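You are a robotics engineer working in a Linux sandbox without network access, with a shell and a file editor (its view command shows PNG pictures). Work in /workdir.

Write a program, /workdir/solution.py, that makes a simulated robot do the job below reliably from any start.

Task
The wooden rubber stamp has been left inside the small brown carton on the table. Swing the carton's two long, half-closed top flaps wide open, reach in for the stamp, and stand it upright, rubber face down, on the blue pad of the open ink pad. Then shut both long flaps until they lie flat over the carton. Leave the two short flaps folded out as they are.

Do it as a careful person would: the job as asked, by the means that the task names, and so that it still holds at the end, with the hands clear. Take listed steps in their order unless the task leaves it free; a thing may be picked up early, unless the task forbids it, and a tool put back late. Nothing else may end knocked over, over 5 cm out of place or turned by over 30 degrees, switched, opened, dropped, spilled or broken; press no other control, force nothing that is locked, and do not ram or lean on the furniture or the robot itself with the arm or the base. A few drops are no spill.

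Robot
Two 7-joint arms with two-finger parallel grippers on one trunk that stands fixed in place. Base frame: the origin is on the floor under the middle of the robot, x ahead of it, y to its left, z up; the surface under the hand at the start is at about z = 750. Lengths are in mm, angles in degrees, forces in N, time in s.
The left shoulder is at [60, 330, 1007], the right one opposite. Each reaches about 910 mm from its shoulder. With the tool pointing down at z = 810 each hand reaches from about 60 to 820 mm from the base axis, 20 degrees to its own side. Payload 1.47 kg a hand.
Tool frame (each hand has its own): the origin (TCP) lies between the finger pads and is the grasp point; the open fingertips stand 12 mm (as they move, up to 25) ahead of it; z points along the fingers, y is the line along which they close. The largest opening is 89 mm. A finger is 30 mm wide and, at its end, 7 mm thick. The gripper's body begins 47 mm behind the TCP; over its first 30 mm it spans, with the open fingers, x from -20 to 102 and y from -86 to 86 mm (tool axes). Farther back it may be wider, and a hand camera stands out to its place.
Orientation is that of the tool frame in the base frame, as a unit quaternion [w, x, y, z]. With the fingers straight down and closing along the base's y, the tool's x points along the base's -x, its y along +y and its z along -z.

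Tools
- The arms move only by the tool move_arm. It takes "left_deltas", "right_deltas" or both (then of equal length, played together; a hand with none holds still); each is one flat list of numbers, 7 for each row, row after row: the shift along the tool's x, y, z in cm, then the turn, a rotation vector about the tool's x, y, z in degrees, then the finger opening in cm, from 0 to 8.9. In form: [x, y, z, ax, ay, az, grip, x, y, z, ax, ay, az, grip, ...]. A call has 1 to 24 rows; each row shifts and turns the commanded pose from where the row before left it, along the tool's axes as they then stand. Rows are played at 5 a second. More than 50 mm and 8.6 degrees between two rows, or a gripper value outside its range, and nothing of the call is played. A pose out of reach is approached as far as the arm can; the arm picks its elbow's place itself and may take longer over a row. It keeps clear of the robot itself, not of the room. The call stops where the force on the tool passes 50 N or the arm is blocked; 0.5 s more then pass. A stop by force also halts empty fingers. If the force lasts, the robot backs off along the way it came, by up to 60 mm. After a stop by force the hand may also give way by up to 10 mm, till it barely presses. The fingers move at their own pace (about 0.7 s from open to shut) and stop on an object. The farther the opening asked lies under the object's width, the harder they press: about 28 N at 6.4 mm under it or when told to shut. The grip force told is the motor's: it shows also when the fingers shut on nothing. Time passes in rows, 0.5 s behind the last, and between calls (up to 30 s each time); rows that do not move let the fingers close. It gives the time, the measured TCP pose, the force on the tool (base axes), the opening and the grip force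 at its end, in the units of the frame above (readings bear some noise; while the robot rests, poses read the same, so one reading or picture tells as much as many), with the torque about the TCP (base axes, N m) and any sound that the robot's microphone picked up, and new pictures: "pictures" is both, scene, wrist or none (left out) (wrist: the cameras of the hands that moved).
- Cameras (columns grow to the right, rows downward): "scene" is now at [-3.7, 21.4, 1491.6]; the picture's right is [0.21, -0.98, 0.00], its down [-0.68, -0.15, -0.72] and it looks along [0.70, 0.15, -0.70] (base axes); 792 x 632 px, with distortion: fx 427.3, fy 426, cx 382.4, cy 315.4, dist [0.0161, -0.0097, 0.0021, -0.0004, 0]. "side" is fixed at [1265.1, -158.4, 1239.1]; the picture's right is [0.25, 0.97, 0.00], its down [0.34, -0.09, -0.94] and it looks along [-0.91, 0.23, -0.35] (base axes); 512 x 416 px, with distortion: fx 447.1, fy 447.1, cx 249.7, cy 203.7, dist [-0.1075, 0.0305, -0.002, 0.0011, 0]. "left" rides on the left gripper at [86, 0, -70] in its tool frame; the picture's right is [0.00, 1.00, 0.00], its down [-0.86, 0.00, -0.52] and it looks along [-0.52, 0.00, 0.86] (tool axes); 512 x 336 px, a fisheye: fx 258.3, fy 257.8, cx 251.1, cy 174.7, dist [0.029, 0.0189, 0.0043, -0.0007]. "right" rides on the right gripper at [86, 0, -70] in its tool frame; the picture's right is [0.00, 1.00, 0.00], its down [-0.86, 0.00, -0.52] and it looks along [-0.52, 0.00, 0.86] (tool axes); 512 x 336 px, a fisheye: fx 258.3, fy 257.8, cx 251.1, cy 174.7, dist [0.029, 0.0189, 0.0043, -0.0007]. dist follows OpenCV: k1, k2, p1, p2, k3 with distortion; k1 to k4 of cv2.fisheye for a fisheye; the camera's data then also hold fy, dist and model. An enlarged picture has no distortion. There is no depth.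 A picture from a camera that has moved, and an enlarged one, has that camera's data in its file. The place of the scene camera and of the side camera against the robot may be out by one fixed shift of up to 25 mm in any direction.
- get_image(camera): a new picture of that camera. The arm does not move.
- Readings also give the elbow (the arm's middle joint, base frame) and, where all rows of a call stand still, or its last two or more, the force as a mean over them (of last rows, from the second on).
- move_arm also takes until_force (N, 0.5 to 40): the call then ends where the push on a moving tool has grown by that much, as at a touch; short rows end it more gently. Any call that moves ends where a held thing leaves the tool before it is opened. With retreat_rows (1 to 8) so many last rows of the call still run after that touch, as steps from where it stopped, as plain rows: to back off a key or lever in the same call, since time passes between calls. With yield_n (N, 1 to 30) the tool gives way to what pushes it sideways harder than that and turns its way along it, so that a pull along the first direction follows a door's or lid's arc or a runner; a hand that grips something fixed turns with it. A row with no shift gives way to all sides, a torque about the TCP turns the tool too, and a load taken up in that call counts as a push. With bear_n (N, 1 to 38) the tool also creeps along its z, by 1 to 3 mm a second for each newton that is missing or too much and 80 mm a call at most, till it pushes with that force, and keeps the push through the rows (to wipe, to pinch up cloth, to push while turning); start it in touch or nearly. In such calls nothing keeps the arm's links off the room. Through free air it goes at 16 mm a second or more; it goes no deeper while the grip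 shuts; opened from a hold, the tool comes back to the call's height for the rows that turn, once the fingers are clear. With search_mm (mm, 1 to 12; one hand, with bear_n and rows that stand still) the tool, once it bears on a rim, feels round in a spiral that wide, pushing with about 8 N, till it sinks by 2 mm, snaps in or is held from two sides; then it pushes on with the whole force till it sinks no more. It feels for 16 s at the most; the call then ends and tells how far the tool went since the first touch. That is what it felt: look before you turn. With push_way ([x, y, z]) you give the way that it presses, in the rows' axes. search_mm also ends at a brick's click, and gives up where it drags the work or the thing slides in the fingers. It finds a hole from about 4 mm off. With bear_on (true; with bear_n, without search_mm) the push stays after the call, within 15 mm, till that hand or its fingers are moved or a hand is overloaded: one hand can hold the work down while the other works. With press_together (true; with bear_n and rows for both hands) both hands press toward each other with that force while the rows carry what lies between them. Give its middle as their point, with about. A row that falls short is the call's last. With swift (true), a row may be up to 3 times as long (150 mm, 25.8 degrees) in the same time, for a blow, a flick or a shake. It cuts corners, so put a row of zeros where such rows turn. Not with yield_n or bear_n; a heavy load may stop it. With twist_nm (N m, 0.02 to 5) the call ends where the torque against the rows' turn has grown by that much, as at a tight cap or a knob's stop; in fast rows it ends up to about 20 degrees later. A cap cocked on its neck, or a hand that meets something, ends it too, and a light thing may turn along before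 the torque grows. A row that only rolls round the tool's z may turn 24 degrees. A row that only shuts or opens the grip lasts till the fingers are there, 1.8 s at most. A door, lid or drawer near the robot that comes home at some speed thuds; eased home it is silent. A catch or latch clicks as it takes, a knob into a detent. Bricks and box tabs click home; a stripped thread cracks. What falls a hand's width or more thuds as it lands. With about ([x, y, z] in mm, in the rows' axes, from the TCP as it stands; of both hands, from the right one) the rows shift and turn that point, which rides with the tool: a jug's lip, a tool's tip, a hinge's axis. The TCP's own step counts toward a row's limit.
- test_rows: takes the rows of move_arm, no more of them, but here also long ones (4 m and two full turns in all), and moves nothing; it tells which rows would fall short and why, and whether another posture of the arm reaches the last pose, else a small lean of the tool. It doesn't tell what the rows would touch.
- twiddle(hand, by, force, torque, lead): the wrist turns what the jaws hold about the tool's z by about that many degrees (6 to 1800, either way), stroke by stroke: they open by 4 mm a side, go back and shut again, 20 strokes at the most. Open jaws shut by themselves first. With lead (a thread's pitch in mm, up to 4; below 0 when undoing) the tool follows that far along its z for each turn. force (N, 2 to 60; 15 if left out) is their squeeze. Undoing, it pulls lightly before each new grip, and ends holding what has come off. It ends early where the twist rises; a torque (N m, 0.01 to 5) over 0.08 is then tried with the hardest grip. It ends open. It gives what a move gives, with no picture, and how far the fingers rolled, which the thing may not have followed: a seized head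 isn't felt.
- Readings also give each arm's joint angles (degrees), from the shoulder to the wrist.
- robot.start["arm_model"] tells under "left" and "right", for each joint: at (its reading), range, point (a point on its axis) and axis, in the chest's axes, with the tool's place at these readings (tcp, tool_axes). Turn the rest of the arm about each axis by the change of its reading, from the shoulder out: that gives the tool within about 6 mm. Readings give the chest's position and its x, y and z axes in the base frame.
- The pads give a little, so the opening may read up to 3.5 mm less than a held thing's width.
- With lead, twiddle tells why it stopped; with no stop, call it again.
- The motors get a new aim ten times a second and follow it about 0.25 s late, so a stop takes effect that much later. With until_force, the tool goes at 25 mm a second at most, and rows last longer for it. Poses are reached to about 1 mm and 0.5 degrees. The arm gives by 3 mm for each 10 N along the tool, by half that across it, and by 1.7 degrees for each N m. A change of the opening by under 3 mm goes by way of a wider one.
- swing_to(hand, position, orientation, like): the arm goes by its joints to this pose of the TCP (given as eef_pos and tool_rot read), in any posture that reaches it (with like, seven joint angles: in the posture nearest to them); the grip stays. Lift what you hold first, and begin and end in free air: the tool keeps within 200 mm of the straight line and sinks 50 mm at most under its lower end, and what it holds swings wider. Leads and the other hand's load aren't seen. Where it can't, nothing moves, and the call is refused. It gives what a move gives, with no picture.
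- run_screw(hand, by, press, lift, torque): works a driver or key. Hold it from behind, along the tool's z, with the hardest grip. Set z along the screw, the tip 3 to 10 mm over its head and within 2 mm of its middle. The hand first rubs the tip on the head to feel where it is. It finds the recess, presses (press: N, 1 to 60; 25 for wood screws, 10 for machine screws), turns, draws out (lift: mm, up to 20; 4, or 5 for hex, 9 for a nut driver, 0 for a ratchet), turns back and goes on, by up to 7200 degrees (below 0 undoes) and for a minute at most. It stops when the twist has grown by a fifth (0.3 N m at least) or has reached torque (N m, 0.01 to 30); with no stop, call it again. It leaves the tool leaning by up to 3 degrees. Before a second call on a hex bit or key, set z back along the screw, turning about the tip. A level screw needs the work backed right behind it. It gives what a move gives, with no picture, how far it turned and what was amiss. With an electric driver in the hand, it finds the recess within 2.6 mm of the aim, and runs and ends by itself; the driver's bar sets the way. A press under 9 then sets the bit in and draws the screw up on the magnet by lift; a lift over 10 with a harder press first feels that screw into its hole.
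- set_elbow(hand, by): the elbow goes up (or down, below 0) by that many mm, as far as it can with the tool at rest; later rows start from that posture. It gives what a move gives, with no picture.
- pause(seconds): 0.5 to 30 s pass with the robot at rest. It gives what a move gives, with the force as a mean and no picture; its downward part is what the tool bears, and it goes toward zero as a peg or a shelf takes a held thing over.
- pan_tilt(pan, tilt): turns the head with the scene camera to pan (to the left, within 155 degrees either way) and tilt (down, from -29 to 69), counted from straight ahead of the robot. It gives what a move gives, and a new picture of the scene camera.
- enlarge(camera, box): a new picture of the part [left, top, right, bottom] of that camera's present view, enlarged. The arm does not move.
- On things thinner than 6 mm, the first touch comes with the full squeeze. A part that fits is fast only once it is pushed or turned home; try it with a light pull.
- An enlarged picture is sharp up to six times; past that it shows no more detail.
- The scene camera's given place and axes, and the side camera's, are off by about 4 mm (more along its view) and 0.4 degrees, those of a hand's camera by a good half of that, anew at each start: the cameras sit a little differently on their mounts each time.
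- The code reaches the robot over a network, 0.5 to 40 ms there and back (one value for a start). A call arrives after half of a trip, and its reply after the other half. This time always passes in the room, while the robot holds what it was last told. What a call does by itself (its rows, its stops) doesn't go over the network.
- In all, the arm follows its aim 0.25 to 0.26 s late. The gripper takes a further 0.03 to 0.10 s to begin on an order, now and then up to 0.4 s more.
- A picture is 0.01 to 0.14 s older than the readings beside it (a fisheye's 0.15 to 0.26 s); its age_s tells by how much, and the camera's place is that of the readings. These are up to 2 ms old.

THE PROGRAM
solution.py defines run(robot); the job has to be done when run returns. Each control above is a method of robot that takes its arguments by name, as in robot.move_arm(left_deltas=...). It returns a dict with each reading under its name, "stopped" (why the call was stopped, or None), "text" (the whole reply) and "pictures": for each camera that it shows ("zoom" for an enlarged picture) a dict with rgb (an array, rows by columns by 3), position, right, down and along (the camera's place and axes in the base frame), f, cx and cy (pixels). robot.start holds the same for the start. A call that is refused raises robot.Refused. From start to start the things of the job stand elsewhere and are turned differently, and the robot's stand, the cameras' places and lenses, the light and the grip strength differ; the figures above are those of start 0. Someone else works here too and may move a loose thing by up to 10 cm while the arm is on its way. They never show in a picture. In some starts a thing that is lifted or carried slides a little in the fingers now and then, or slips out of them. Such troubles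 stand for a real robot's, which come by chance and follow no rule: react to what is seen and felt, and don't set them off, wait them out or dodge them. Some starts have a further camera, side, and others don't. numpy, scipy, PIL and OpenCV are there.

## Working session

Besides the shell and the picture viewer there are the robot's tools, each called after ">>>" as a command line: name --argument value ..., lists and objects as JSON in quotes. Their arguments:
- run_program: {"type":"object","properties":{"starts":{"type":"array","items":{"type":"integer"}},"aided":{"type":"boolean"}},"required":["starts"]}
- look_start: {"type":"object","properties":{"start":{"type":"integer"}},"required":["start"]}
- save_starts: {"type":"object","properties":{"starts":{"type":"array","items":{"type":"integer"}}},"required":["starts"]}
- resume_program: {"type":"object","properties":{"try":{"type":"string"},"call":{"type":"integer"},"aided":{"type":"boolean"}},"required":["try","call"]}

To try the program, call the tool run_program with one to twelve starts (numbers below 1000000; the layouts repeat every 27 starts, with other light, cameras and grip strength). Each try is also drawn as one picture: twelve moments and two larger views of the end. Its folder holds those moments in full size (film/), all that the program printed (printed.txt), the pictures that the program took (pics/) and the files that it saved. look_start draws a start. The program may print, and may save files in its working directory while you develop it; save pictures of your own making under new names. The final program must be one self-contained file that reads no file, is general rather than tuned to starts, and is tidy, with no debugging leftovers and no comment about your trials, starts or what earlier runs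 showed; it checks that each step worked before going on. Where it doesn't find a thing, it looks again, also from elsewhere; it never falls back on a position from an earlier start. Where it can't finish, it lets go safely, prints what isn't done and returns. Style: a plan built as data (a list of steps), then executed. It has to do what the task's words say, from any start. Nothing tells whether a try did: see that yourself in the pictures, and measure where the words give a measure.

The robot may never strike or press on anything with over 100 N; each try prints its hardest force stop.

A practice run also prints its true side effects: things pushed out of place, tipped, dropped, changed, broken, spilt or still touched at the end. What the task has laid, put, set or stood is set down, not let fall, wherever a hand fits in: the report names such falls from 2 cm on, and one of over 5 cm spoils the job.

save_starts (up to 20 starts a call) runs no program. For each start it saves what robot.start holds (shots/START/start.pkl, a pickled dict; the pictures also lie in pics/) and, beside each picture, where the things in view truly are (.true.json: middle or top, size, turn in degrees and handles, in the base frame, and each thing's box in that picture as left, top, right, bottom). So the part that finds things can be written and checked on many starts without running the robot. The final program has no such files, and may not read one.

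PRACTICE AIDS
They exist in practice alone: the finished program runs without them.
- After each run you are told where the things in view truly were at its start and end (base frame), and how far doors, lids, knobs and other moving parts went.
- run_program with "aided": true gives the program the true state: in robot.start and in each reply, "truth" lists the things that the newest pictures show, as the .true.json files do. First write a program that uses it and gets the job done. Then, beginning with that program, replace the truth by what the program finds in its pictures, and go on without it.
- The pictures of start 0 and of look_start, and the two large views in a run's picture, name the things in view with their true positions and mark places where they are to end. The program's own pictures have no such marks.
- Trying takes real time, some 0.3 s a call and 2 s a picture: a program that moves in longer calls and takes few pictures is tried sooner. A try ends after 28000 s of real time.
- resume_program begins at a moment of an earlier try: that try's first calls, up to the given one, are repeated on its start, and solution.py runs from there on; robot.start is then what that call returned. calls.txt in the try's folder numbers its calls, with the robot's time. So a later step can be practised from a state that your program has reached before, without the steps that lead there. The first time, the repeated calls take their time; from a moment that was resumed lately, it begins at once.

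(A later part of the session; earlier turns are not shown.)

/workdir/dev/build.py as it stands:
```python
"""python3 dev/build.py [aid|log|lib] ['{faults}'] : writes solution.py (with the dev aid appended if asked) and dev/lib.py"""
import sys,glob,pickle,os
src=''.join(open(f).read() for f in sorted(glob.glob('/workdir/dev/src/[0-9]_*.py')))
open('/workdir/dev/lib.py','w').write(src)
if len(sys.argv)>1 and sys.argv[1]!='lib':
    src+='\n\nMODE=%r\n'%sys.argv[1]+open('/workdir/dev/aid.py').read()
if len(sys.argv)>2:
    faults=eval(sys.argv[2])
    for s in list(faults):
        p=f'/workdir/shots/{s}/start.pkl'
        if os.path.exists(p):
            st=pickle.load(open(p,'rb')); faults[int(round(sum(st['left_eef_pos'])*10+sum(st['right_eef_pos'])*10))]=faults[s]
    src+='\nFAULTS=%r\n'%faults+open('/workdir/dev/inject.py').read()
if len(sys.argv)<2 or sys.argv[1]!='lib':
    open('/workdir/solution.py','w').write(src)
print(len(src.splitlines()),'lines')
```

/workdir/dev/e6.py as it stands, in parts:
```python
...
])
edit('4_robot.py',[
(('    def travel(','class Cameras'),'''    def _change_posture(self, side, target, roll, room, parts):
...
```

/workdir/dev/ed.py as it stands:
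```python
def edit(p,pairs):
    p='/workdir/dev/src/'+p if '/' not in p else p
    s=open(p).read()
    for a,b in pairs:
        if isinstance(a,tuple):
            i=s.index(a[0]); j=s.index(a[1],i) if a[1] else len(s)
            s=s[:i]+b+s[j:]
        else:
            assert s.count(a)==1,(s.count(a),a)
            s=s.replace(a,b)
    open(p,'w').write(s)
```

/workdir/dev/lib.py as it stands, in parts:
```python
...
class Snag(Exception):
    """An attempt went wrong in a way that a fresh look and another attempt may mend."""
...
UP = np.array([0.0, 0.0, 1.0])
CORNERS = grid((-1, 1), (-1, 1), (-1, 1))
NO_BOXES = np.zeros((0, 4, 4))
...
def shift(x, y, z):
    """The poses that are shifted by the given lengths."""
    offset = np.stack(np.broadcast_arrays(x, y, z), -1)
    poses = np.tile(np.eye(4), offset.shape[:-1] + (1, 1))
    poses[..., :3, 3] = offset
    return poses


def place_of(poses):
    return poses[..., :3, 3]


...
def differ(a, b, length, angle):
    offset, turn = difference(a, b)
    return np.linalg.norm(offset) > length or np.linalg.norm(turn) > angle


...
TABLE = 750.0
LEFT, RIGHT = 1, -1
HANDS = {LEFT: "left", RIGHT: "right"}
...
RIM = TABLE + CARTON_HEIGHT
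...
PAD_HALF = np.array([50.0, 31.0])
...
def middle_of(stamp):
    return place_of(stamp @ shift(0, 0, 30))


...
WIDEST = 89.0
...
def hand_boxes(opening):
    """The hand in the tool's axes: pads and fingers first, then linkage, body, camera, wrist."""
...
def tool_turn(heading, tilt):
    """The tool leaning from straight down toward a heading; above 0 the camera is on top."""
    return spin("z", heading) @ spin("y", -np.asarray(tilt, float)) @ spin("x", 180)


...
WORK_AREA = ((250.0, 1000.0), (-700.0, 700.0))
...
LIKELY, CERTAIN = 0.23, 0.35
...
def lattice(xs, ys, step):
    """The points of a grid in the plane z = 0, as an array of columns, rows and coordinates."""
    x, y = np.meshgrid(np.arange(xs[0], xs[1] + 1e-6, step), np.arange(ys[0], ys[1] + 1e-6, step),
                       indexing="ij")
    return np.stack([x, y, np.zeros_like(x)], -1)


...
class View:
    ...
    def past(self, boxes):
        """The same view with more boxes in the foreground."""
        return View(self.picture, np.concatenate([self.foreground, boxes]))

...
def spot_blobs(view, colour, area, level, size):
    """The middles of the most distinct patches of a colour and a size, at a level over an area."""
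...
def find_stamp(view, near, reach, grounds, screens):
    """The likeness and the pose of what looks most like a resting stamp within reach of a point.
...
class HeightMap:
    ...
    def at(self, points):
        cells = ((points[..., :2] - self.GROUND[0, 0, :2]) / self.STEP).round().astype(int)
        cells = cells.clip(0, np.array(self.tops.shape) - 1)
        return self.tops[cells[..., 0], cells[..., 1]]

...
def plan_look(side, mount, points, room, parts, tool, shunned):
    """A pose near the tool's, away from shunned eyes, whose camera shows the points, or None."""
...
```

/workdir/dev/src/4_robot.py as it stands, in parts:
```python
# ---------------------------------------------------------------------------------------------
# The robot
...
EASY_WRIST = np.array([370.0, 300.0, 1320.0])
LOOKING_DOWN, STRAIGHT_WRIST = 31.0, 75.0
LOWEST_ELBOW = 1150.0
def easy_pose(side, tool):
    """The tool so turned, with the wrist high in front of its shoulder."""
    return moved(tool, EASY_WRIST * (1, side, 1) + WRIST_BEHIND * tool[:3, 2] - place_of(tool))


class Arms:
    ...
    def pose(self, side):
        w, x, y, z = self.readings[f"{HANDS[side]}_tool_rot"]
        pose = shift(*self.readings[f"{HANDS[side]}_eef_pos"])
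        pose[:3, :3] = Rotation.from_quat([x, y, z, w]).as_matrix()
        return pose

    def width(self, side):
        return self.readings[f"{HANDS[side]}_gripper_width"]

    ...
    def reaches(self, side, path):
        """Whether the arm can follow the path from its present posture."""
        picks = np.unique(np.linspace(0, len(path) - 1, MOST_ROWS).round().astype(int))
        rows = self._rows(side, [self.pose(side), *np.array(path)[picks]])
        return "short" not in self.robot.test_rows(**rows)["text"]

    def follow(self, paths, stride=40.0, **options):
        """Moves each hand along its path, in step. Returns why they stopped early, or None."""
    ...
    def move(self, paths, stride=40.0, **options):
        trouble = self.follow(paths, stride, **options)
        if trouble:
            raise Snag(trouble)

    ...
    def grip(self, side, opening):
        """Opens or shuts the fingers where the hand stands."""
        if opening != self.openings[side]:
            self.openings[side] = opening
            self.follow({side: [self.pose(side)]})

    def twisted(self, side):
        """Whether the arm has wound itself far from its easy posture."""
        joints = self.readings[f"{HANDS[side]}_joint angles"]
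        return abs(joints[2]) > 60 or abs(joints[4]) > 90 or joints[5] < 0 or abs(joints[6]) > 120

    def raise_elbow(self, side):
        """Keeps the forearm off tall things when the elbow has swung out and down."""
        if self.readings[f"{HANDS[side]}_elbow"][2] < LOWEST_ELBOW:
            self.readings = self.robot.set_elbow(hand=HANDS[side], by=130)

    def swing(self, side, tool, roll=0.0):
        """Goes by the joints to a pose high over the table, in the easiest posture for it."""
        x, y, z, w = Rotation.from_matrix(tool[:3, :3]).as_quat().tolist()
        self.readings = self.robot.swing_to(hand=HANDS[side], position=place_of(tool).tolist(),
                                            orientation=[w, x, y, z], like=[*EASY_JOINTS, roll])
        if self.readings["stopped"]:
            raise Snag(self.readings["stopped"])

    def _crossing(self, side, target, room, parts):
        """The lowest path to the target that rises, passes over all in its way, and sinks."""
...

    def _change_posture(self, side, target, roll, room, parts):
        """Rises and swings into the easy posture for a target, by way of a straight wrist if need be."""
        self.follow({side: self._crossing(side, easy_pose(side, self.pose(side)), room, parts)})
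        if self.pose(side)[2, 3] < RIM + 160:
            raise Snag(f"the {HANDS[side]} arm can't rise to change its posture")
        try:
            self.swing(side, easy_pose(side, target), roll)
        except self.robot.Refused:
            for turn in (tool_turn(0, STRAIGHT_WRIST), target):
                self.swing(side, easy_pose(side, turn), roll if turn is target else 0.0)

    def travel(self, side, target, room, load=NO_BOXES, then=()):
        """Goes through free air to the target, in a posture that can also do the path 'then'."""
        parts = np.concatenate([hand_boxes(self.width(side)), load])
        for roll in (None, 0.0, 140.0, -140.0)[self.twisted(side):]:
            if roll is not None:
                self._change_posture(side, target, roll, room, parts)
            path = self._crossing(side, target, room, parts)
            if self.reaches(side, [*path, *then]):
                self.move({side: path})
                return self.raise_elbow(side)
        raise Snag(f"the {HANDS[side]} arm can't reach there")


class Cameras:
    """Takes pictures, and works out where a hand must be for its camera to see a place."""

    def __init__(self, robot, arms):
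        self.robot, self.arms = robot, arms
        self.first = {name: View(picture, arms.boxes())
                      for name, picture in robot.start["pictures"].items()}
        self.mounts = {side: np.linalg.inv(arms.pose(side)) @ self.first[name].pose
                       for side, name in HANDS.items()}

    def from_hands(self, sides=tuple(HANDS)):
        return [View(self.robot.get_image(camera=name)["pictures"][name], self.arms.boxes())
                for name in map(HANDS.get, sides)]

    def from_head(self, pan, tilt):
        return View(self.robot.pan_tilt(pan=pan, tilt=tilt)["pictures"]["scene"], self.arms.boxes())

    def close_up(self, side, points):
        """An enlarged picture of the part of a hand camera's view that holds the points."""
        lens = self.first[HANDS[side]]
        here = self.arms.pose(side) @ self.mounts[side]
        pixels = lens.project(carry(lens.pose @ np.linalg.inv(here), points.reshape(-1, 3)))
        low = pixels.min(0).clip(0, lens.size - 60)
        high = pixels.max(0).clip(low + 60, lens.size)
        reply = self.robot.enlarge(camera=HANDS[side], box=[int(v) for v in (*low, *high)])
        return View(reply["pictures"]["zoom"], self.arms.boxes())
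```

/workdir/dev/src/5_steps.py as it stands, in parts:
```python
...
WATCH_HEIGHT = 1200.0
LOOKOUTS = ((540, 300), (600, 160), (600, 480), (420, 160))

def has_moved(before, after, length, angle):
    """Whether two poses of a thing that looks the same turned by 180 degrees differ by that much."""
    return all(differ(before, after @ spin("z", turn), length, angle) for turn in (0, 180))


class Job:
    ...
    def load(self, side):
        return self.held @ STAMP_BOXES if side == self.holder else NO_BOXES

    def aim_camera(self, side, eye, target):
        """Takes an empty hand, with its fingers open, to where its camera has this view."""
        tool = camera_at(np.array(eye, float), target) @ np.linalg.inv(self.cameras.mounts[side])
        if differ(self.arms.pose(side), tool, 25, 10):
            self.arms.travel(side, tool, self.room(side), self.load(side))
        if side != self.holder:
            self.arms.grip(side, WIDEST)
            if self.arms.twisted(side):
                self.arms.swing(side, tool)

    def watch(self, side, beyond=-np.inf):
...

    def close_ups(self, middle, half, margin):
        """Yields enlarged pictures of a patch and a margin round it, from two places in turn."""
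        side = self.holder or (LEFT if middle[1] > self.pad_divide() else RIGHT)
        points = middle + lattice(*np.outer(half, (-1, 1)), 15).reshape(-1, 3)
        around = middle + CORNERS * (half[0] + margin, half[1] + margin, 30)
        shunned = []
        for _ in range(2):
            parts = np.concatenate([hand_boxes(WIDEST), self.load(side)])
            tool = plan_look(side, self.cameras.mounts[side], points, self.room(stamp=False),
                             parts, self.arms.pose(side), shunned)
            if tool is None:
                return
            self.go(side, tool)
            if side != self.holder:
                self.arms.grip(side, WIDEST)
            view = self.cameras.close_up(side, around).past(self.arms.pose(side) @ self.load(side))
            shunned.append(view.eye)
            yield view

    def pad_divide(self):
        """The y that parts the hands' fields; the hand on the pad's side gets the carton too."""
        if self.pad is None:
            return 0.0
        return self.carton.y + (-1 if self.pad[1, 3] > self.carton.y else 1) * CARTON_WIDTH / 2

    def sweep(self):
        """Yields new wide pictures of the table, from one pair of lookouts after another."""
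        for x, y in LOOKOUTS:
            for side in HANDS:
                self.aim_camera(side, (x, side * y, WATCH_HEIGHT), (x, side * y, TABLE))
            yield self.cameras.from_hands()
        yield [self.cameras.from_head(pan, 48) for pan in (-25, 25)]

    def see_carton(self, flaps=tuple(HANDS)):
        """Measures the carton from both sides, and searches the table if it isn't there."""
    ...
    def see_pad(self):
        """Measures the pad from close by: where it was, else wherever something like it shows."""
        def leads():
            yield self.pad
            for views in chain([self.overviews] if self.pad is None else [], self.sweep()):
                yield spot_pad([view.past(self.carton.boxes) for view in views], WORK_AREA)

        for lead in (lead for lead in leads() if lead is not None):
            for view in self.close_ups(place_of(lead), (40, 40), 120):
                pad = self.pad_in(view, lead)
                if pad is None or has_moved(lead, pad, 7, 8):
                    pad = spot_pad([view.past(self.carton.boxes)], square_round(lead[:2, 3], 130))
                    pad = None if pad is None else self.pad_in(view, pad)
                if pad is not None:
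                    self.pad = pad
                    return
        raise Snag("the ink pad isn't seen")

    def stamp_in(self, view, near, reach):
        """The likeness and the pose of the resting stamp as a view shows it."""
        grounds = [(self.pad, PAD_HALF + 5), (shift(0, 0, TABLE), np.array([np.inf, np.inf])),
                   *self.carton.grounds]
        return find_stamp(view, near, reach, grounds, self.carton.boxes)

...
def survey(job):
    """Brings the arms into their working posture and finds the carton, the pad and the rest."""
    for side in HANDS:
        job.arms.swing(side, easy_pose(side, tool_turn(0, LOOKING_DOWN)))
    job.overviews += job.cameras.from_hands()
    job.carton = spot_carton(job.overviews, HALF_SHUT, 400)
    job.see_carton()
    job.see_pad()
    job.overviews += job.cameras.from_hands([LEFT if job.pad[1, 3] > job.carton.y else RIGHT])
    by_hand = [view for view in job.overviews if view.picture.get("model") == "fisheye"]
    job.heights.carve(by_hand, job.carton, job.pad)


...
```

>>> resume_program --try "020_start2" --call 219

```text
start 2: the program ran to its end; ended at 443 s after 5 calls; force stops 0; side effects: stamp tipped; stamp was dropped, not set down; rubber stamp was let fall 20 cm into its place; picture: runs/021_start2/film.png
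truly, at the start (base frame, mm): small carton front flap middle [600.0, -149.0, 911.0], turned to 42.0 degrees (shut 0.0, open 170.0); small carton back flap middle [600.0, -31.0, 911.0], turned to 42.0 degrees (shut 0.0, open 170.0); rubber stamp middle [600.0, -90.0, 790.0], turned -90.0 degrees; ink pad top [511.0, 247.0, 764.0], turned -117.0 degrees; small carton left flap middle [435.0, -90.0, 880.0], turned to 170.0 degrees (shut 0.0, open 170.0); wire nippers middle [370.0, 235.0, 754.0], turned -94.0 degrees; top blue notebook cover middle [406.0, 463.0, 912.0], turned to -0.0 degrees (shut 0.0, open 178.0); notebook middle [406.0, 461.0, 909.0], turned -86.0 degrees; notebook middle [403.0, 457.0, 903.0], turned -87.0 degrees; blue nipper grip middle [404.0, 230.0, 754.0], turned to 22.0 degrees (shut 22.0, open 0.0); notebook middle [398.0, 455.0, 896.0], turned -86.0 degrees; notebook middle [401.0, 450.0, 890.0], turned -86.0 degrees; notebook middle [401.0, 448.0, 883.0], turned -85.0 degrees; notebook middle [402.0, 445.0, 877.0], turned -85.0 degrees
truly, at the end (base frame, mm): small carton front flap middle [599.0, -167.0, 922.0], turned to 69.9 degrees (shut 0.0, open 170.0); small carton back flap middle [600.0, -15.0, 921.0], turned to 67.7 degrees (shut 0.0, open 170.0); rubber stamp middle [520.0, 54.0, 765.0], turned 32.0 degrees; ink pad top [511.0, 247.0, 764.0], turned -117.0 degrees; small carton left flap middle [435.0, -89.0, 880.0], turned to 170.0 degrees (shut 0.0, open 170.0); notebook middle [370.0, 470.0, 903.0], turned -97.0 degrees; top blue notebook cover middle [366.0, 480.0, 912.0], turned to -0.0 degrees (shut 0.0, open 178.0); notebook middle [365.0, 478.0, 909.0], turned -99.0 degrees; notebook middle [368.0, 466.0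, 896.0], turned -95.0 degrees; notebook middle [372.0, 461.0, 889.0], turned -94.0 degrees; notebook middle [374.0, 456.0, 883.0], turned -91.0 degrees; notebook middle [377.0, 451.0, 876.0], turned -90.0 degrees; notebook middle [381.0, 449.0, 870.0], turned -90.0 degrees; notebook middle [385.0, 443.0, 863.0], turned -89.0 degrees; notebook middle [388.0, 441.0, 857.0], turned -87.0 degrees; notebook middle [390.0, 435.0, 851.0], turned -86.0 degrees
truly, parts that move: small carton front flap turns from 0 (shut) to 170 (open) degrees: 42 at the start, 41.9 to 165.2 on the way, 69.9 at the end; small carton back flap turns from 0 (shut) to 170 (open) degrees: 42 at the start, 42 to 165.7 on the way, 67.7 at the end; small carton left flap turns from 0 (shut) to 170 (open) degrees: 170 at the start, 170 to 170 on the way, 170 at the end; top blue notebook cover turns from 0 (shut) to 178 (open) degrees: -0 at the start, -0 to -0 on the way, -0 at the end; blue nipper grip turns from 22 (shut) to 0 (open) degrees: 22 at the start, 22 to 22 on the way, 22 at the end; small carton right flap turns from 0 (shut) to 170 (open) degrees: 170 at the start, 170 to 170 on the way, 170 at the end; red nipper grip turns from 22 (shut) to 0 (open) degrees: 22 at the start, 22 to 22 on the way, 22 at the end; top pink notebook cover turns from 0 (shut) to 178 (open) degrees: -0 at the start, -0 to -0 on the way, -0 at the end
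start [ 528.  158. 1189.] [  99.   22. -118.  107. -102.  -65.   99.] 0.0
31 [ 496.  300. 1108.] [ 10. -31.  -4. 135.  -7.  46.  10.] 0.0
75 [ 609.  300. 1256.] [  3. -20.  -7. 127. -54.  -3.  51.] 0.0
90 [ 617.  299. 1320.] [-57. -24.  39. 124. -46. -27.  58.] 0.0
110 [ 602.  300. 1404.] [-73. -28.  54. 123. -17. -44.  42.] 0.0
31 [ 497.  300. 1108.] [ 10. -31.  -4. 134.  -7.  46.  10.] 0.0
```

```bash
cd /workdir/dev; export OMP_NUM_THREADS=1 OPENBLAS_NUM_THREADS=1; cat > e7.py <<'E'
from ed import edit
edit('4_robot.py',[
(('    def _change_posture(','class Cameras'),'''    def travel(self, side, target, room, load=NO_BOXES, then=()):
        """Goes through free air to the target, in a posture that can also do the path 'then'."""
        def change_posture(turn, roll):
            self.follow({side: self._crossing(side, easy_pose(side, self.pose(side)), room, parts)})
            if self.pose(side)[2, 3] > RIM + 160:
                with suppress(self.robot.Refused):
                    self.swing(side, easy_pose(side, turn), roll)

        parts = np.concatenate([hand_boxes(self.width(side)), load])
        if self.twisted(side):
            change_posture(LOOKING_DOWN, 0.0)
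        for roll in (0.0, 140.0, -140.0, None):
            path = self._crossing(side, target, room, parts)
            if self.reaches(side, [*path, *then]):
                self.move({side: path})
                return self.raise_elbow(side)
            if roll is None:
                raise Snag(f"the {HANDS[side]} arm can't reach there")
            change_posture(target, roll)


'''),
('LOOKING_DOWN, STRAIGHT_WRIST = 31.0, 75.0','LOOKING_DOWN = tool_turn(0, 31)'),
])
edit('5_steps.py',[
('easy_pose(side, tool_turn(0, LOOKING_DOWN))','easy_pose(side, LOOKING_DOWN)'),
('''            self.arms.grip(side, WIDEST)
            if self.arms.twisted(side):
                self.arms.swing(side, tool)
''','''            self.arms.grip(side, WIDEST)
'''),
(('    def close_ups(','            tool = plan_look('),'''    def close_ups(self, middle, core, reach):
        """Yields enlarged pictures of all within reach of a place, from two eyes that see its core."""
        side = self.holder or (LEFT if middle[1] > self.pad_divide() else RIGHT)
        points = middle + lattice(*np.outer(core, (-1, 1)), 15).reshape(-1, 3)
        around = middle + CORNERS * (reach, reach, 30)
        parts = np.concatenate([hand_boxes(WIDEST), hand_boxes(0), self.load(side)])
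        shunned = []
        for _ in range(2):
'''),
('self.close_ups(place_of(lead), (40, 40), 120)','self.close_ups(place_of(lead), (40, 40), 160)'),
(('    def stamp_in(','# ------'),'''    def stamp_leads(self):
        """Yields places for the stamp: its last one, then on or under flaps and on the table."""
        if self.last_place is None:
            self.last_place = place_of(self.carton.frame) + 30 * UP
        visited = [self.last_place]
        yield self.last_place
        self.see_carton()
        leads = [np.append(ground[:2, 3], level + 26)
                 for ground, _ in self.carton.grounds for level in (ground[2, 3], TABLE)]
        for views in self.sweep():
            leads += [blob for view in views for blob in
                      spot_blobs(view.past(self.carton.boxes), "brown", WORK_AREA, TABLE + 20, 45)]
            for lead in sorted(leads, key=lambda lead: np.linalg.norm((lead - visited[0])[:2])):
                if (np.linalg.norm(np.subtract(visited, lead), axis=1).min() > 45
                        and np.linalg.norm(lead - visited[0]) < FARTHEST_ROLL
                        and self.heights.at(lead) < lead[2]):
                    visited.append(lead)
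                    yield lead

    def sightings(self, lead, reach):
        """Yields likeness, pose and view of all like the stamp near a place, also from closer."""
        grounds = [(self.pad, PAD_HALF + 5), (shift(0, 0, TABLE), np.array([np.inf, np.inf])),
                   *self.carton.grounds]
        for view in self.close_ups(lead, (reach / 2, 30), reach + 20):
            likeness, stamp = find_stamp(view, lead, reach, grounds, self.carton.boxes)
            if likeness > LIKELY:
                yield likeness, stamp, view
                if reach > CLOSE_REACH:
                    yield from self.sightings(middle_of(stamp), CLOSE_REACH)

    def see_stamp(self):
        """Measures the resting stamp; a faint sighting counts once another view bears it out."""
        self.stamp, earlier = None, []
        for lead in self.stamp_leads():
            for likeness, stamp, view in self.sightings(lead, WIDE_REACH):
                if likeness > CERTAIN or any(
                        differ(eye, view.pose, 60, 30) and not has_moved(other, stamp, 8, 15)
                        for other, eye in earlier):
                    self.stamp, self.last_place = stamp, middle_of(stamp)
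                    return view
                earlier.append((stamp, view.pose))
        raise Snag("the stamp isn't seen")


'''),
('''LOOKOUTS = (''','''CLOSE_REACH, WIDE_REACH, FARTHEST_ROLL = 60.0, 120.0, 450.0
LOOKOUTS = ('''),
])
E
python3 e7.py; grep -n "pad_stayed\|last_place" src/5_steps.py; python3 build.py log "{2:dict(drop=[(0.75,-30)]),4:dict(drop=[(0.55,25)]),9:dict(drop=[(0.12,30)]),1:dict(drop=[(0.35,0)]),10:dict(drop=[(0.5,-20)]),13:dict(drop=[(0.9,40)])}"; cat digest.py
```

```text
23:        self.holder = self.held = self.last_place = None
133:    def pad_stayed(self, view):
157:        if self.last_place is None:
158:            self.last_place = place_of(self.carton.frame) + 30 * UP
159:        visited = [self.last_place]
160:        yield self.last_place
193:                    self.stamp, self.last_place = stamp, middle_of(stamp)
267:    job.holder, job.last_place = None, np.append(job.arms.pose(side)[:2, 3], TABLE + 20)
350:            and not job.pad_stayed(view.past(tool @ job.load(side)))):
363:        job.holder, job.stamp, job.last_place = None, stamp, middle_of(stamp)
383:    if not job.stamp_inside() and not job.pad_stayed(view):
1861 lines
from replay import *
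import re
for d in sorted(glob.glob('/workdir/runs/'+sys.argv[1])):
    ev=pickle.load(open(d+'/ev.pkl','rb'))['ev']; out={}
    for k,e in enumerate(ev):
        r,t=rich(e['result']),rich(e['truth'])
        if r is None: out.setdefault('None',[]).append('%s:%d'%(e['fn'],k)); continue
        if t is None: continue
        if e['fn']=='fit_carton': x=np.abs(r.values-t.values); x=np.array([x[:2].max(),x[3:].max()])
        else: o,w=perr(r,t); x=np.array([np.abs(o).max(),np.abs(w).max()])
        out[e['fn']]=np.maximum(out.get(e['fn'],0),x)
    log=open(d+'/log.txt').read()
    print(d.split('/')[-1],*['%s%s'%(k.split('_')[-1] if k!='fit_held_stamp' else 'held',v) for k,v in out.items()],'elbow',min(map(int,re.findall(r' e(\d{3,4}) ',log))))
    for l in log.splitlines():
        if re.search('MOVED|>>|REFUSED|test:|SOUND|Traceback',l) and 'Done.' not in l: print('    ',l[:170])
```

```bash
cd /workdir/dev; export OMP_NUM_THREADS=1 OPENBLAS_NUM_THREADS=1; cat > e8.py <<'E'
from ed import edit
edit('5_steps.py',[
(('    def stamp_leads(','    def sightings('),'''    def stamp_leads(self):
        """Yields places for the stamp: its last one, then on or under flaps and on the table."""
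        def distance(lead):
            return np.linalg.norm((lead - origin)[:2])

        origin = place_of(self.carton.frame) + 30 * UP if self.last_place is None else self.last_place
        yield origin
        self.see_carton()
        visited, leads = [], [np.append(ground[:2, 3], level + 26)
                              for ground, _ in self.carton.grounds for level in (ground[2, 3], TABLE)]
        for views in self.sweep():
            leads += [blob for view in views for blob in
                      spot_blobs(view.past(self.carton.boxes), "brown", WORK_AREA, TABLE + 20, 45)]
            for lead in sorted(leads, key=distance):
                if (distance(lead) < FARTHEST_ROLL and self.heights.at(lead) < lead[2]
                        and all(np.linalg.norm(lead - other) > 45 for other in visited)):
                    visited.append(lead)
                    yield lead

'''),
])
E
python3 e8.py; python3 build.py log "{2:dict(drop=[(0.75,-30)]),4:dict(drop=[(0.55,25)]),9:dict(drop=[(0.12,30)]),1:dict(drop=[(0.35,0)]),10:dict(drop=[(0.5,-20)]),13:dict(drop=[(0.9,40)])}"
```

```text
1861 lines
```

>>> run_program --starts '[2,4,9,10,13]' --aided true

```text
start 2: the program ran to its end; ended at 317 s after 197 calls; force stops 0; side effects: none; picture: runs/022_start2/film.png
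truly, at the start (base frame, mm): small carton front flap middle [600.0, -149.0, 911.0], turned to 42.0 degrees (shut 0.0, open 170.0); small carton back flap middle [600.0, -31.0, 911.0], turned to 42.0 degrees (shut 0.0, open 170.0); rubber stamp middle [600.0, -90.0, 790.0], turned -90.0 degrees; ink pad top [511.0, 247.0, 764.0], turned -117.0 degrees; small carton left flap middle [435.0, -90.0, 880.0], turned to 170.0 degrees (shut 0.0, open 170.0); wire nippers middle [370.0, 235.0, 754.0], turned -94.0 degrees; top blue notebook cover middle [406.0, 463.0, 912.0], turned to -0.0 degrees (shut 0.0, open 178.0); notebook middle [406.0, 461.0, 909.0], turned -86.0 degrees; notebook middle [403.0, 457.0, 903.0], turned -87.0 degrees; blue nipper grip middle [404.0, 230.0, 754.0], turned to 22.0 degrees (shut 22.0, open 0.0); notebook middle [398.0, 455.0, 896.0], turned -86.0 degrees; notebook middle [401.0, 450.0, 890.0], turned -86.0 degrees; notebook middle [401.0, 448.0, 883.0], turned -85.0 degrees; notebook middle [402.0, 445.0, 877.0], turned -85.0 degrees
truly, at the end (base frame, mm): small carton front flap middle [600.0, -136.0, 882.0], turned to -0.0 degrees (shut 0.0, open 170.0); small carton back flap middle [599.0, -44.0, 882.0], turned to -0.0 degrees (shut 0.0, open 170.0); rubber stamp middle [516.0, 246.0, 800.0], turned -137.0 degrees; ink pad top [511.0, 248.0, 764.0], turned -117.0 degrees; small carton left flap middle [435.0, -90.0, 880.0], turned to 170.0 degrees (shut 0.0, open 170.0); top blue notebook cover middle [406.0, 463.0, 912.0], turned to -0.0 degrees (shut 0.0, open 178.0); notebook middle [406.0, 461.0, 909.0], turned -86.0 degrees; notebook middle [403.0, 457.0, 903.0], turned -87.0 degrees; notebook middle [401.0, 450.0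, 890.0], turned -86.0 degrees; notebook middle [398.0, 455.0, 896.0], turned -86.0 degrees; notebook middle [401.0, 448.0, 883.0], turned -85.0 degrees; notebook middle [402.0, 445.0, 877.0], turned -85.0 degrees; ink pad middle [543.0, 232.0, 758.0], turned -117.0 degrees; notebook middle [403.0, 444.0, 870.0], turned -86.0 degrees; notebook middle [401.0, 440.0, 864.0], turned -86.0 degrees; notebook middle [403.0, 439.0, 857.0], turned -85.0 degrees
truly, parts that move: small carton front flap turns from 0 (shut) to 170 (open) degrees: 42 at the start, -0 to 165.6 on the way, -0 at the end; small carton back flap turns from 0 (shut) to 170 (open) degrees: 42 at the start, -0 to 165.5 on the way, -0 at the end; small carton left flap turns from 0 (shut) to 170 (open) degrees: 170 at the start, 170 to 170 on the way, 170 at the end; top blue notebook cover turns from 0 (shut) to 178 (open) degrees: -0 at the start, -0 to -0 on the way, -0 at the end; blue nipper grip turns from 22 (shut) to 0 (open) degrees: 22 at the start, 22 to 22 on the way, 22 at the end; small carton right flap turns from 0 (shut) to 170 (open) degrees: 170 at the start, 170 to 170 on the way, 170 at the end; red nipper grip turns from 22 (shut) to 0 (open) degrees: 22 at the start, 22 to 22 on the way, 22 at the end; top pink notebook cover turns from 0 (shut) to 178 (open) degrees: -0 at the start, -0 to -0 on the way, -0 at the end
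stand the stamp on the ink pad: injected drop
Done.

start 4: the program ran to its end; ended at 333 s after 197 calls; force stops 0; side effects: none; picture: runs/022_start4/film.png
truly, at the start (base frame, mm): small carton front flap middle [650.0, -149.0, 911.0], turned to 42.0 degrees (shut 0.0, open 170.0); small carton back flap middle [650.0, -31.0, 911.0], turned to 42.0 degrees (shut 0.0, open 170.0); rubber stamp middle [650.0, -90.0, 790.0], turned -90.0 degrees; ink pad top [623.0, 218.0, 764.0], turned -82.0 degrees; small carton left flap middle [485.0, -90.0, 880.0], turned to 170.0 degrees (shut 0.0, open 170.0); wire nippers middle [420.0, 235.0, 754.0], turned -94.0 degrees; blue nipper grip middle [454.0, 230.0, 754.0], turned to 22.0 degrees (shut 22.0, open 0.0); wire offcut middle [388.0, 295.0, 754.0], turned -80.0 degrees; notebook middle [453.0, 457.0, 903.0], turned -87.0 degrees; notebook middle [451.0, 450.0, 890.0], turned -86.0 degrees; notebook middle [448.0, 455.0, 896.0], turned -86.0 degrees; notebook middle [456.0, 461.0, 909.0], turned -86.0 degrees; top blue notebook cover middle [456.0, 463.0, 912.0], turned to -0.0 degrees (shut 0.0, open 178.0); notebook middle [451.0, 448.0, 883.0], turned -85.0 degrees; notebook middle [452.0, 445.0, 877.0], turned -85.0 degrees; notebook middle [453.0, 444.0, 870.0], turned -86.0 degrees
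truly, at the end (base frame, mm): small carton front flap middle [650.0, -136.0, 882.0], turned to -0.0 degrees (shut 0.0, open 170.0); small carton back flap middle [650.0, -44.0, 882.0], turned to -0.0 degrees (shut 0.0, open 170.0); rubber stamp middle [623.0, 219.0, 800.0], turned -80.0 degrees; ink pad top [623.0, 218.0, 764.0], turned -82.0 degrees; small carton left flap middle [485.0, -90.0, 880.0], turned to 170.0 degrees (shut 0.0, open 170.0); ink pad middle [659.0, 223.0, 758.0], turned -82.0 degrees; notebook middle [456.0, 461.0, 909.0], turned -86.0 degrees; top blue notebook cover middle [456.0, 463.0, 912.0], turned to -0.0 degrees (shut 0.0, open 178.0); notebook middle [453.0, 457.0, 903.0], turned -87.0 degrees; notebook middle [451.0, 450.0, 890.0], turned -86.0 degrees; notebook middle [448.0, 455.0, 896.0], turned -86.0 degrees; notebook middle [451.0, 448.0, 883.0], turned -85.0 degrees; notebook middle [452.0, 445.0, 877.0], turned -85.0 degrees; notebook middle [453.0, 444.0, 870.0], turned -86.0 degrees; notebook middle [451.0, 440.0, 864.0], turned -86.0 degrees; notebook middle [453.0, 439.0, 857.0], turned -85.0 degrees
truly, parts that move: small carton front flap turns from 0 (shut) to 170 (open) degrees: 42 at the start, -0 to 166 on the way, -0 at the end; small carton back flap turns from 0 (shut) to 170 (open) degrees: 42 at the start, -0 to 170 on the way, -0 at the end; small carton left flap turns from 0 (shut) to 170 (open) degrees: 170 at the start, 170 to 170 on the way, 170 at the end; blue nipper grip turns from 22 (shut) to 0 (open) degrees: 22 at the start, 22 to 22 on the way, 22 at the end; top blue notebook cover turns from 0 (shut) to 178 (open) degrees: -0 at the start, -0 to -0 on the way, -0 at the end; small carton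 right flap turns from 0 (shut) to 170 (open) degrees: 170 at the start, 170 to 170 on the way, 170 at the end; red nipper grip turns from 22 (shut) to 0 (open) degrees: 22 at the start, 22 to 22 on the way, 22 at the end; top pink notebook cover turns from 0 (shut) to 178 (open) degrees: -0 at the start, -0 to -0 on the way, -0 at the end
stand the stamp on the ink pad: injected drop
Done.

start 9: the program ran to its end; ended at 432 s after 225 calls; force stops 0; side effects: none; picture: runs/022_start9/film.png
truly, at the start (base frame, mm): small carton front flap middle [600.0, -99.0, 911.0], turned to 42.0 degrees (shut 0.0, open 170.0); small carton back flap middle [600.0, 19.0, 911.0], turned to 42.0 degrees (shut 0.0, open 170.0); rubber stamp middle [600.0, -40.0, 790.0], turned -90.0 degrees; ink pad top [742.0, 135.0, 764.0], turned 62.0 degrees; small carton left flap middle [435.0, -40.0, 880.0], turned to 170.0 degrees (shut 0.0, open 170.0); small carton middle [600.0, -40.0, 815.0], turned 0.0 degrees; wire nippers middle [370.0, 285.0, 754.0], turned -94.0 degrees; blue nipper grip middle [404.0, 280.0, 754.0], turned to 22.0 degrees (shut 22.0, open 0.0); top blue notebook cover middle [406.0, 513.0, 912.0], turned to -0.0 degrees (shut 0.0, open 178.0); notebook middle [406.0, 511.0, 909.0], turned -86.0 degrees; notebook middle [403.0, 507.0, 903.0], turned -87.0 degrees; notebook middle [398.0, 505.0, 896.0], turned -86.0 degrees; notebook middle [401.0, 500.0, 890.0], turned -86.0 degrees; notebook middle [401.0, 498.0, 883.0], turned -85.0 degrees; notebook middle [402.0, 495.0, 877.0], turned -85.0 degrees; notebook middle [403.0, 494.0, 870.0], turned -86.0 degrees
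truly, at the end (base frame, mm): small carton front flap middle [600.0, -85.0, 882.0], turned to -0.0 degrees (shut 0.0, open 170.0); small carton back flap middle [600.0, 7.0, 882.0], turned to -0.0 degrees (shut 0.0, open 170.0); rubber stamp middle [741.0, 138.0, 800.0], turned 44.0 degrees; ink pad top [741.0, 135.0, 764.0], turned 62.0 degrees; small carton right flap middle [765.0, -39.0, 880.0], turned to 170.0 degrees (shut 0.0, open 170.0); small carton left flap middle [435.0, -40.0, 880.0], turned to 170.0 degrees (shut 0.0, open 170.0); ink pad middle [710.0, 152.0, 758.0], turned 62.0 degrees; small carton middle [600.0, -39.0, 815.0], turned 0.0 degrees; wire nippers middle [657.0, -305.0, 754.0], turned 180.0 degrees; red nipper grip middle [654.0, -339.0, 754.0], turned to 22.0 degrees (shut 22.0, open 0.0); duster middle [768.0, 403.0, 754.0]; top pink notebook cover middle [675.0, -439.0, 783.0], turned to -0.0 degrees (shut 0.0, open 178.0); notebook middle [665.0, -441.0, 780.0], turned -90.0 degrees; notebook middle [666.0, -443.0, 773.0], turned -89.0 degrees; scrap tub middle [1040.0, 100.0, 779.0], turned -90.0 degrees; notebook middle [666.0, -442.0, 766.0], turned -90.0 degrees
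truly, parts that move: small carton front flap turns from 0 (shut) to 170 (open) degrees: 42 at the start, -0 to 166.5 on the way, -0 at the end; small carton back flap turns from 0 (shut) to 170 (open) degrees: 42 at the start, -0 to 165.8 on the way, -0 at the end; small carton left flap turns from 0 (shut) to 170 (open) degrees: 170 at the start, 170 to 170 on the way, 170 at the end; blue nipper grip turns from 22 (shut) to 0 (open) degrees: 22 at the start, 22 to 22 on the way, 22 at the end; top blue notebook cover turns from 0 (shut) to 178 (open) degrees: -0 at the start, -0 to -0 on the way, -0 at the end; small carton right flap turns from 0 (shut) to 170 (open) degrees: 170 at the start, 170 to 170 on the way, 170 at the end; red nipper grip turns from 22 (shut) to 0 (open) degrees: 22 at the start, 22 to 22 on the way, 22 at the end; top pink notebook cover turns from 0 (shut) to 178 (open) degrees: -0 at the start, -0 to -0 on the way, -0 at the end
stand the stamp on the ink pad: injected drop
Done.

start 10: the program ran to its end; ended at 287 s after 172 calls; force stops 0; side effects: none; picture: runs/022_start10/film.png
truly, at the start (base frame, mm): small carton front flap middle [500.0, -99.0, 911.0], turned to 42.0 degrees (shut 0.0, open 170.0); small carton back flap middle [500.0, 19.0, 911.0], turned to 42.0 degrees (shut 0.0, open 170.0); rubber stamp middle [500.0, -40.0, 790.0], turned -90.0 degrees; ink pad top [741.0, 229.0, 764.0], turned 126.0 degrees; small carton left flap middle [335.0, -40.0, 880.0], turned to 170.0 degrees (shut 0.0, open 170.0); small carton middle [500.0, -40.0, 815.0], turned 0.0 degrees; small carton right flap middle [665.0, -40.0, 880.0], turned to 170.0 degrees (shut 0.0, open 170.0); blue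 nipper grip middle [304.0, 280.0, 754.0], turned to 22.0 degrees (shut 22.0, open 0.0)
truly, at the end (base frame, mm): small carton front flap middle [500.0, -84.0, 882.0], turned to -0.0 degrees (shut 0.0, open 170.0); small carton back flap middle [500.0, 8.0, 882.0], turned to -0.0 degrees (shut 0.0, open 170.0); rubber stamp middle [742.0, 231.0, 800.0], turned -54.0 degrees; ink pad top [741.0, 229.0, 764.0], turned 126.0 degrees; small carton left flap middle [336.0, -38.0, 880.0], turned to 170.0 degrees (shut 0.0, open 170.0); ink pad middle [712.0, 208.0, 758.0], turned 126.0 degrees; small carton right flap middle [665.0, -39.0, 880.0], turned to 170.0 degrees (shut 0.0, open 170.0); duster middle [668.0, 403.0, 754.0]; small carton middle [500.0, -38.0, 815.0], turned 0.0 degrees; wire nippers middle [557.0, -305.0, 754.0], turned 180.0 degrees; scrap tub middle [940.0, 100.0, 779.0], turned -90.0 degrees; red nipper grip middle [554.0, -339.0, 754.0], turned to 22.0 degrees (shut 22.0, open 0.0); paper sheet middle [900.0, 430.0, 750.0]; notebook middle [574.0, 623.0, 948.0], turned -93.0 degrees; top pink notebook cover middle [575.0, -439.0, 783.0], turned to -0.0 degrees (shut 0.0, open 178.0); top purple notebook cover middle [574.0, 625.0, 951.0], turned to -0.0 degrees (shut 0.0, open 178.0)
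truly, parts that move: small carton front flap turns from 0 (shut) to 170 (open) degrees: 42 at the start, -0 to 167.3 on the way, -0 at the end; small carton back flap turns from 0 (shut) to 170 (open) degrees: 42 at the start, -0 to 170 on the way, -0 at the end; small carton left flap turns from 0 (shut) to 170 (open) degrees: 170 at the start, 170 to 170 on the way, 170 at the end; small carton right flap turns from 0 (shut) to 170 (open) degrees: 170 at the start, 170 to 170 on the way, 170 at the end; blue nipper grip turns from 22 (shut) to 0 (open) degrees: 22 at the start, 22 to 22 on the way, 22 at the end; top blue notebook cover turns from 0 (shut) to 178 (open) degrees: -0 at the start, -0 to -0 on the way, -0 at the end; top purple notebook cover turns from 0 (shut) to 178 (open) degrees: -0 at the start, -0 to -0 on the way, -0 at the end; red nipper grip turns from 22 (shut) to 0 (open) degrees: 22 at the start, 22 to 22 on the way, 22 at the end
stand the stamp on the ink pad: injected drop
Done.

start 13: the program ran to its end; ended at 336 s after 187 calls; force stops 0; side effects: stamp was dropped, not set down; rubber stamp was let fall 17 cm into its place; picture: runs/022_start13/film.png
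truly, at the start (base frame, mm): small carton front flap middle [650.0, -149.0, 911.0], turned to 42.0 degrees (shut 0.0, open 170.0); small carton back flap middle [650.0, -31.0, 911.0], turned to 42.0 degrees (shut 0.0, open 170.0); rubber stamp middle [650.0, -90.0, 790.0], turned -90.0 degrees; ink pad top [662.0, 301.0, 764.0], turned 91.0 degrees; small carton left flap middle [485.0, -90.0, 880.0], turned to 170.0 degrees (shut 0.0, open 170.0); wire nippers middle [420.0, 235.0, 754.0], turned -94.0 degrees; blue nipper grip middle [454.0, 230.0, 754.0], turned to 22.0 degrees (shut 22.0, open 0.0); top blue notebook cover middle [456.0, 463.0, 912.0], turned to -0.0 degrees (shut 0.0, open 178.0); notebook middle [456.0, 461.0, 909.0], turned -86.0 degrees; notebook middle [453.0, 457.0, 903.0], turned -87.0 degrees; notebook middle [448.0, 455.0, 896.0], turned -86.0 degrees; notebook middle [451.0, 450.0, 890.0], turned -86.0 degrees; notebook middle [451.0, 448.0, 883.0], turned -85.0 degrees
truly, at the end (base frame, mm): small carton front flap middle [649.0, -136.0, 882.0], turned to -0.0 degrees (shut 0.0, open 170.0); small carton back flap middle [649.0, -44.0, 882.0], turned to -0.0 degrees (shut 0.0, open 170.0); rubber stamp middle [663.0, 302.0, 800.0], turned -85.0 degrees; ink pad top [664.0, 305.0, 764.0], turned 88.0 degrees; top blue notebook cover middle [456.0, 463.0, 912.0], turned to -0.0 degrees (shut 0.0, open 178.0); notebook middle [456.0, 461.0, 909.0], turned -86.0 degrees; small carton left flap middle [485.0, -91.0, 880.0], turned to 170.0 degrees (shut 0.0, open 170.0); notebook middle [453.0, 457.0, 903.0], turned -87.0 degrees; notebook middle [451.0, 450.0, 890.0], turned -86.0 degrees; notebook middle [448.0, 455.0, 896.0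], turned -86.0 degrees; notebook middle [451.0, 448.0, 883.0], turned -85.0 degrees; notebook middle [452.0, 445.0, 877.0], turned -85.0 degrees; notebook middle [453.0, 444.0, 870.0], turned -86.0 degrees; notebook middle [451.0, 440.0, 864.0], turned -86.0 degrees; ink pad middle [628.0, 306.0, 758.0], turned 88.0 degrees; notebook middle [453.0, 439.0, 857.0], turned -85.0 degrees
truly, parts that move: small carton front flap turns from 0 (shut) to 170 (open) degrees: 42 at the start, -0 to 167.2 on the way, -0 at the end; small carton back flap turns from 0 (shut) to 170 (open) degrees: 42 at the start, -0 to 165.8 on the way, -0 at the end; small carton left flap turns from 0 (shut) to 170 (open) degrees: 170 at the start, 170 to 170 on the way, 170 at the end; blue nipper grip turns from 22 (shut) to 0 (open) degrees: 22 at the start, 22 to 22 on the way, 22 at the end; top blue notebook cover turns from 0 (shut) to 178 (open) degrees: -0 at the start, -0 to -0 on the way, -0 at the end; small carton right flap turns from 0 (shut) to 170 (open) degrees: 170 at the start, 170 to 170 on the way, 170 at the end; red nipper grip turns from 22 (shut) to 0 (open) degrees: 22 at the start, 22 to 22 on the way, 22 at the end; top pink notebook cover turns from 0 (shut) to 178 (open) degrees: -0 at the start, -0 to -0 on the way, -0 at the end
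stand the stamp on the ink pad: injected drop
Done.
```

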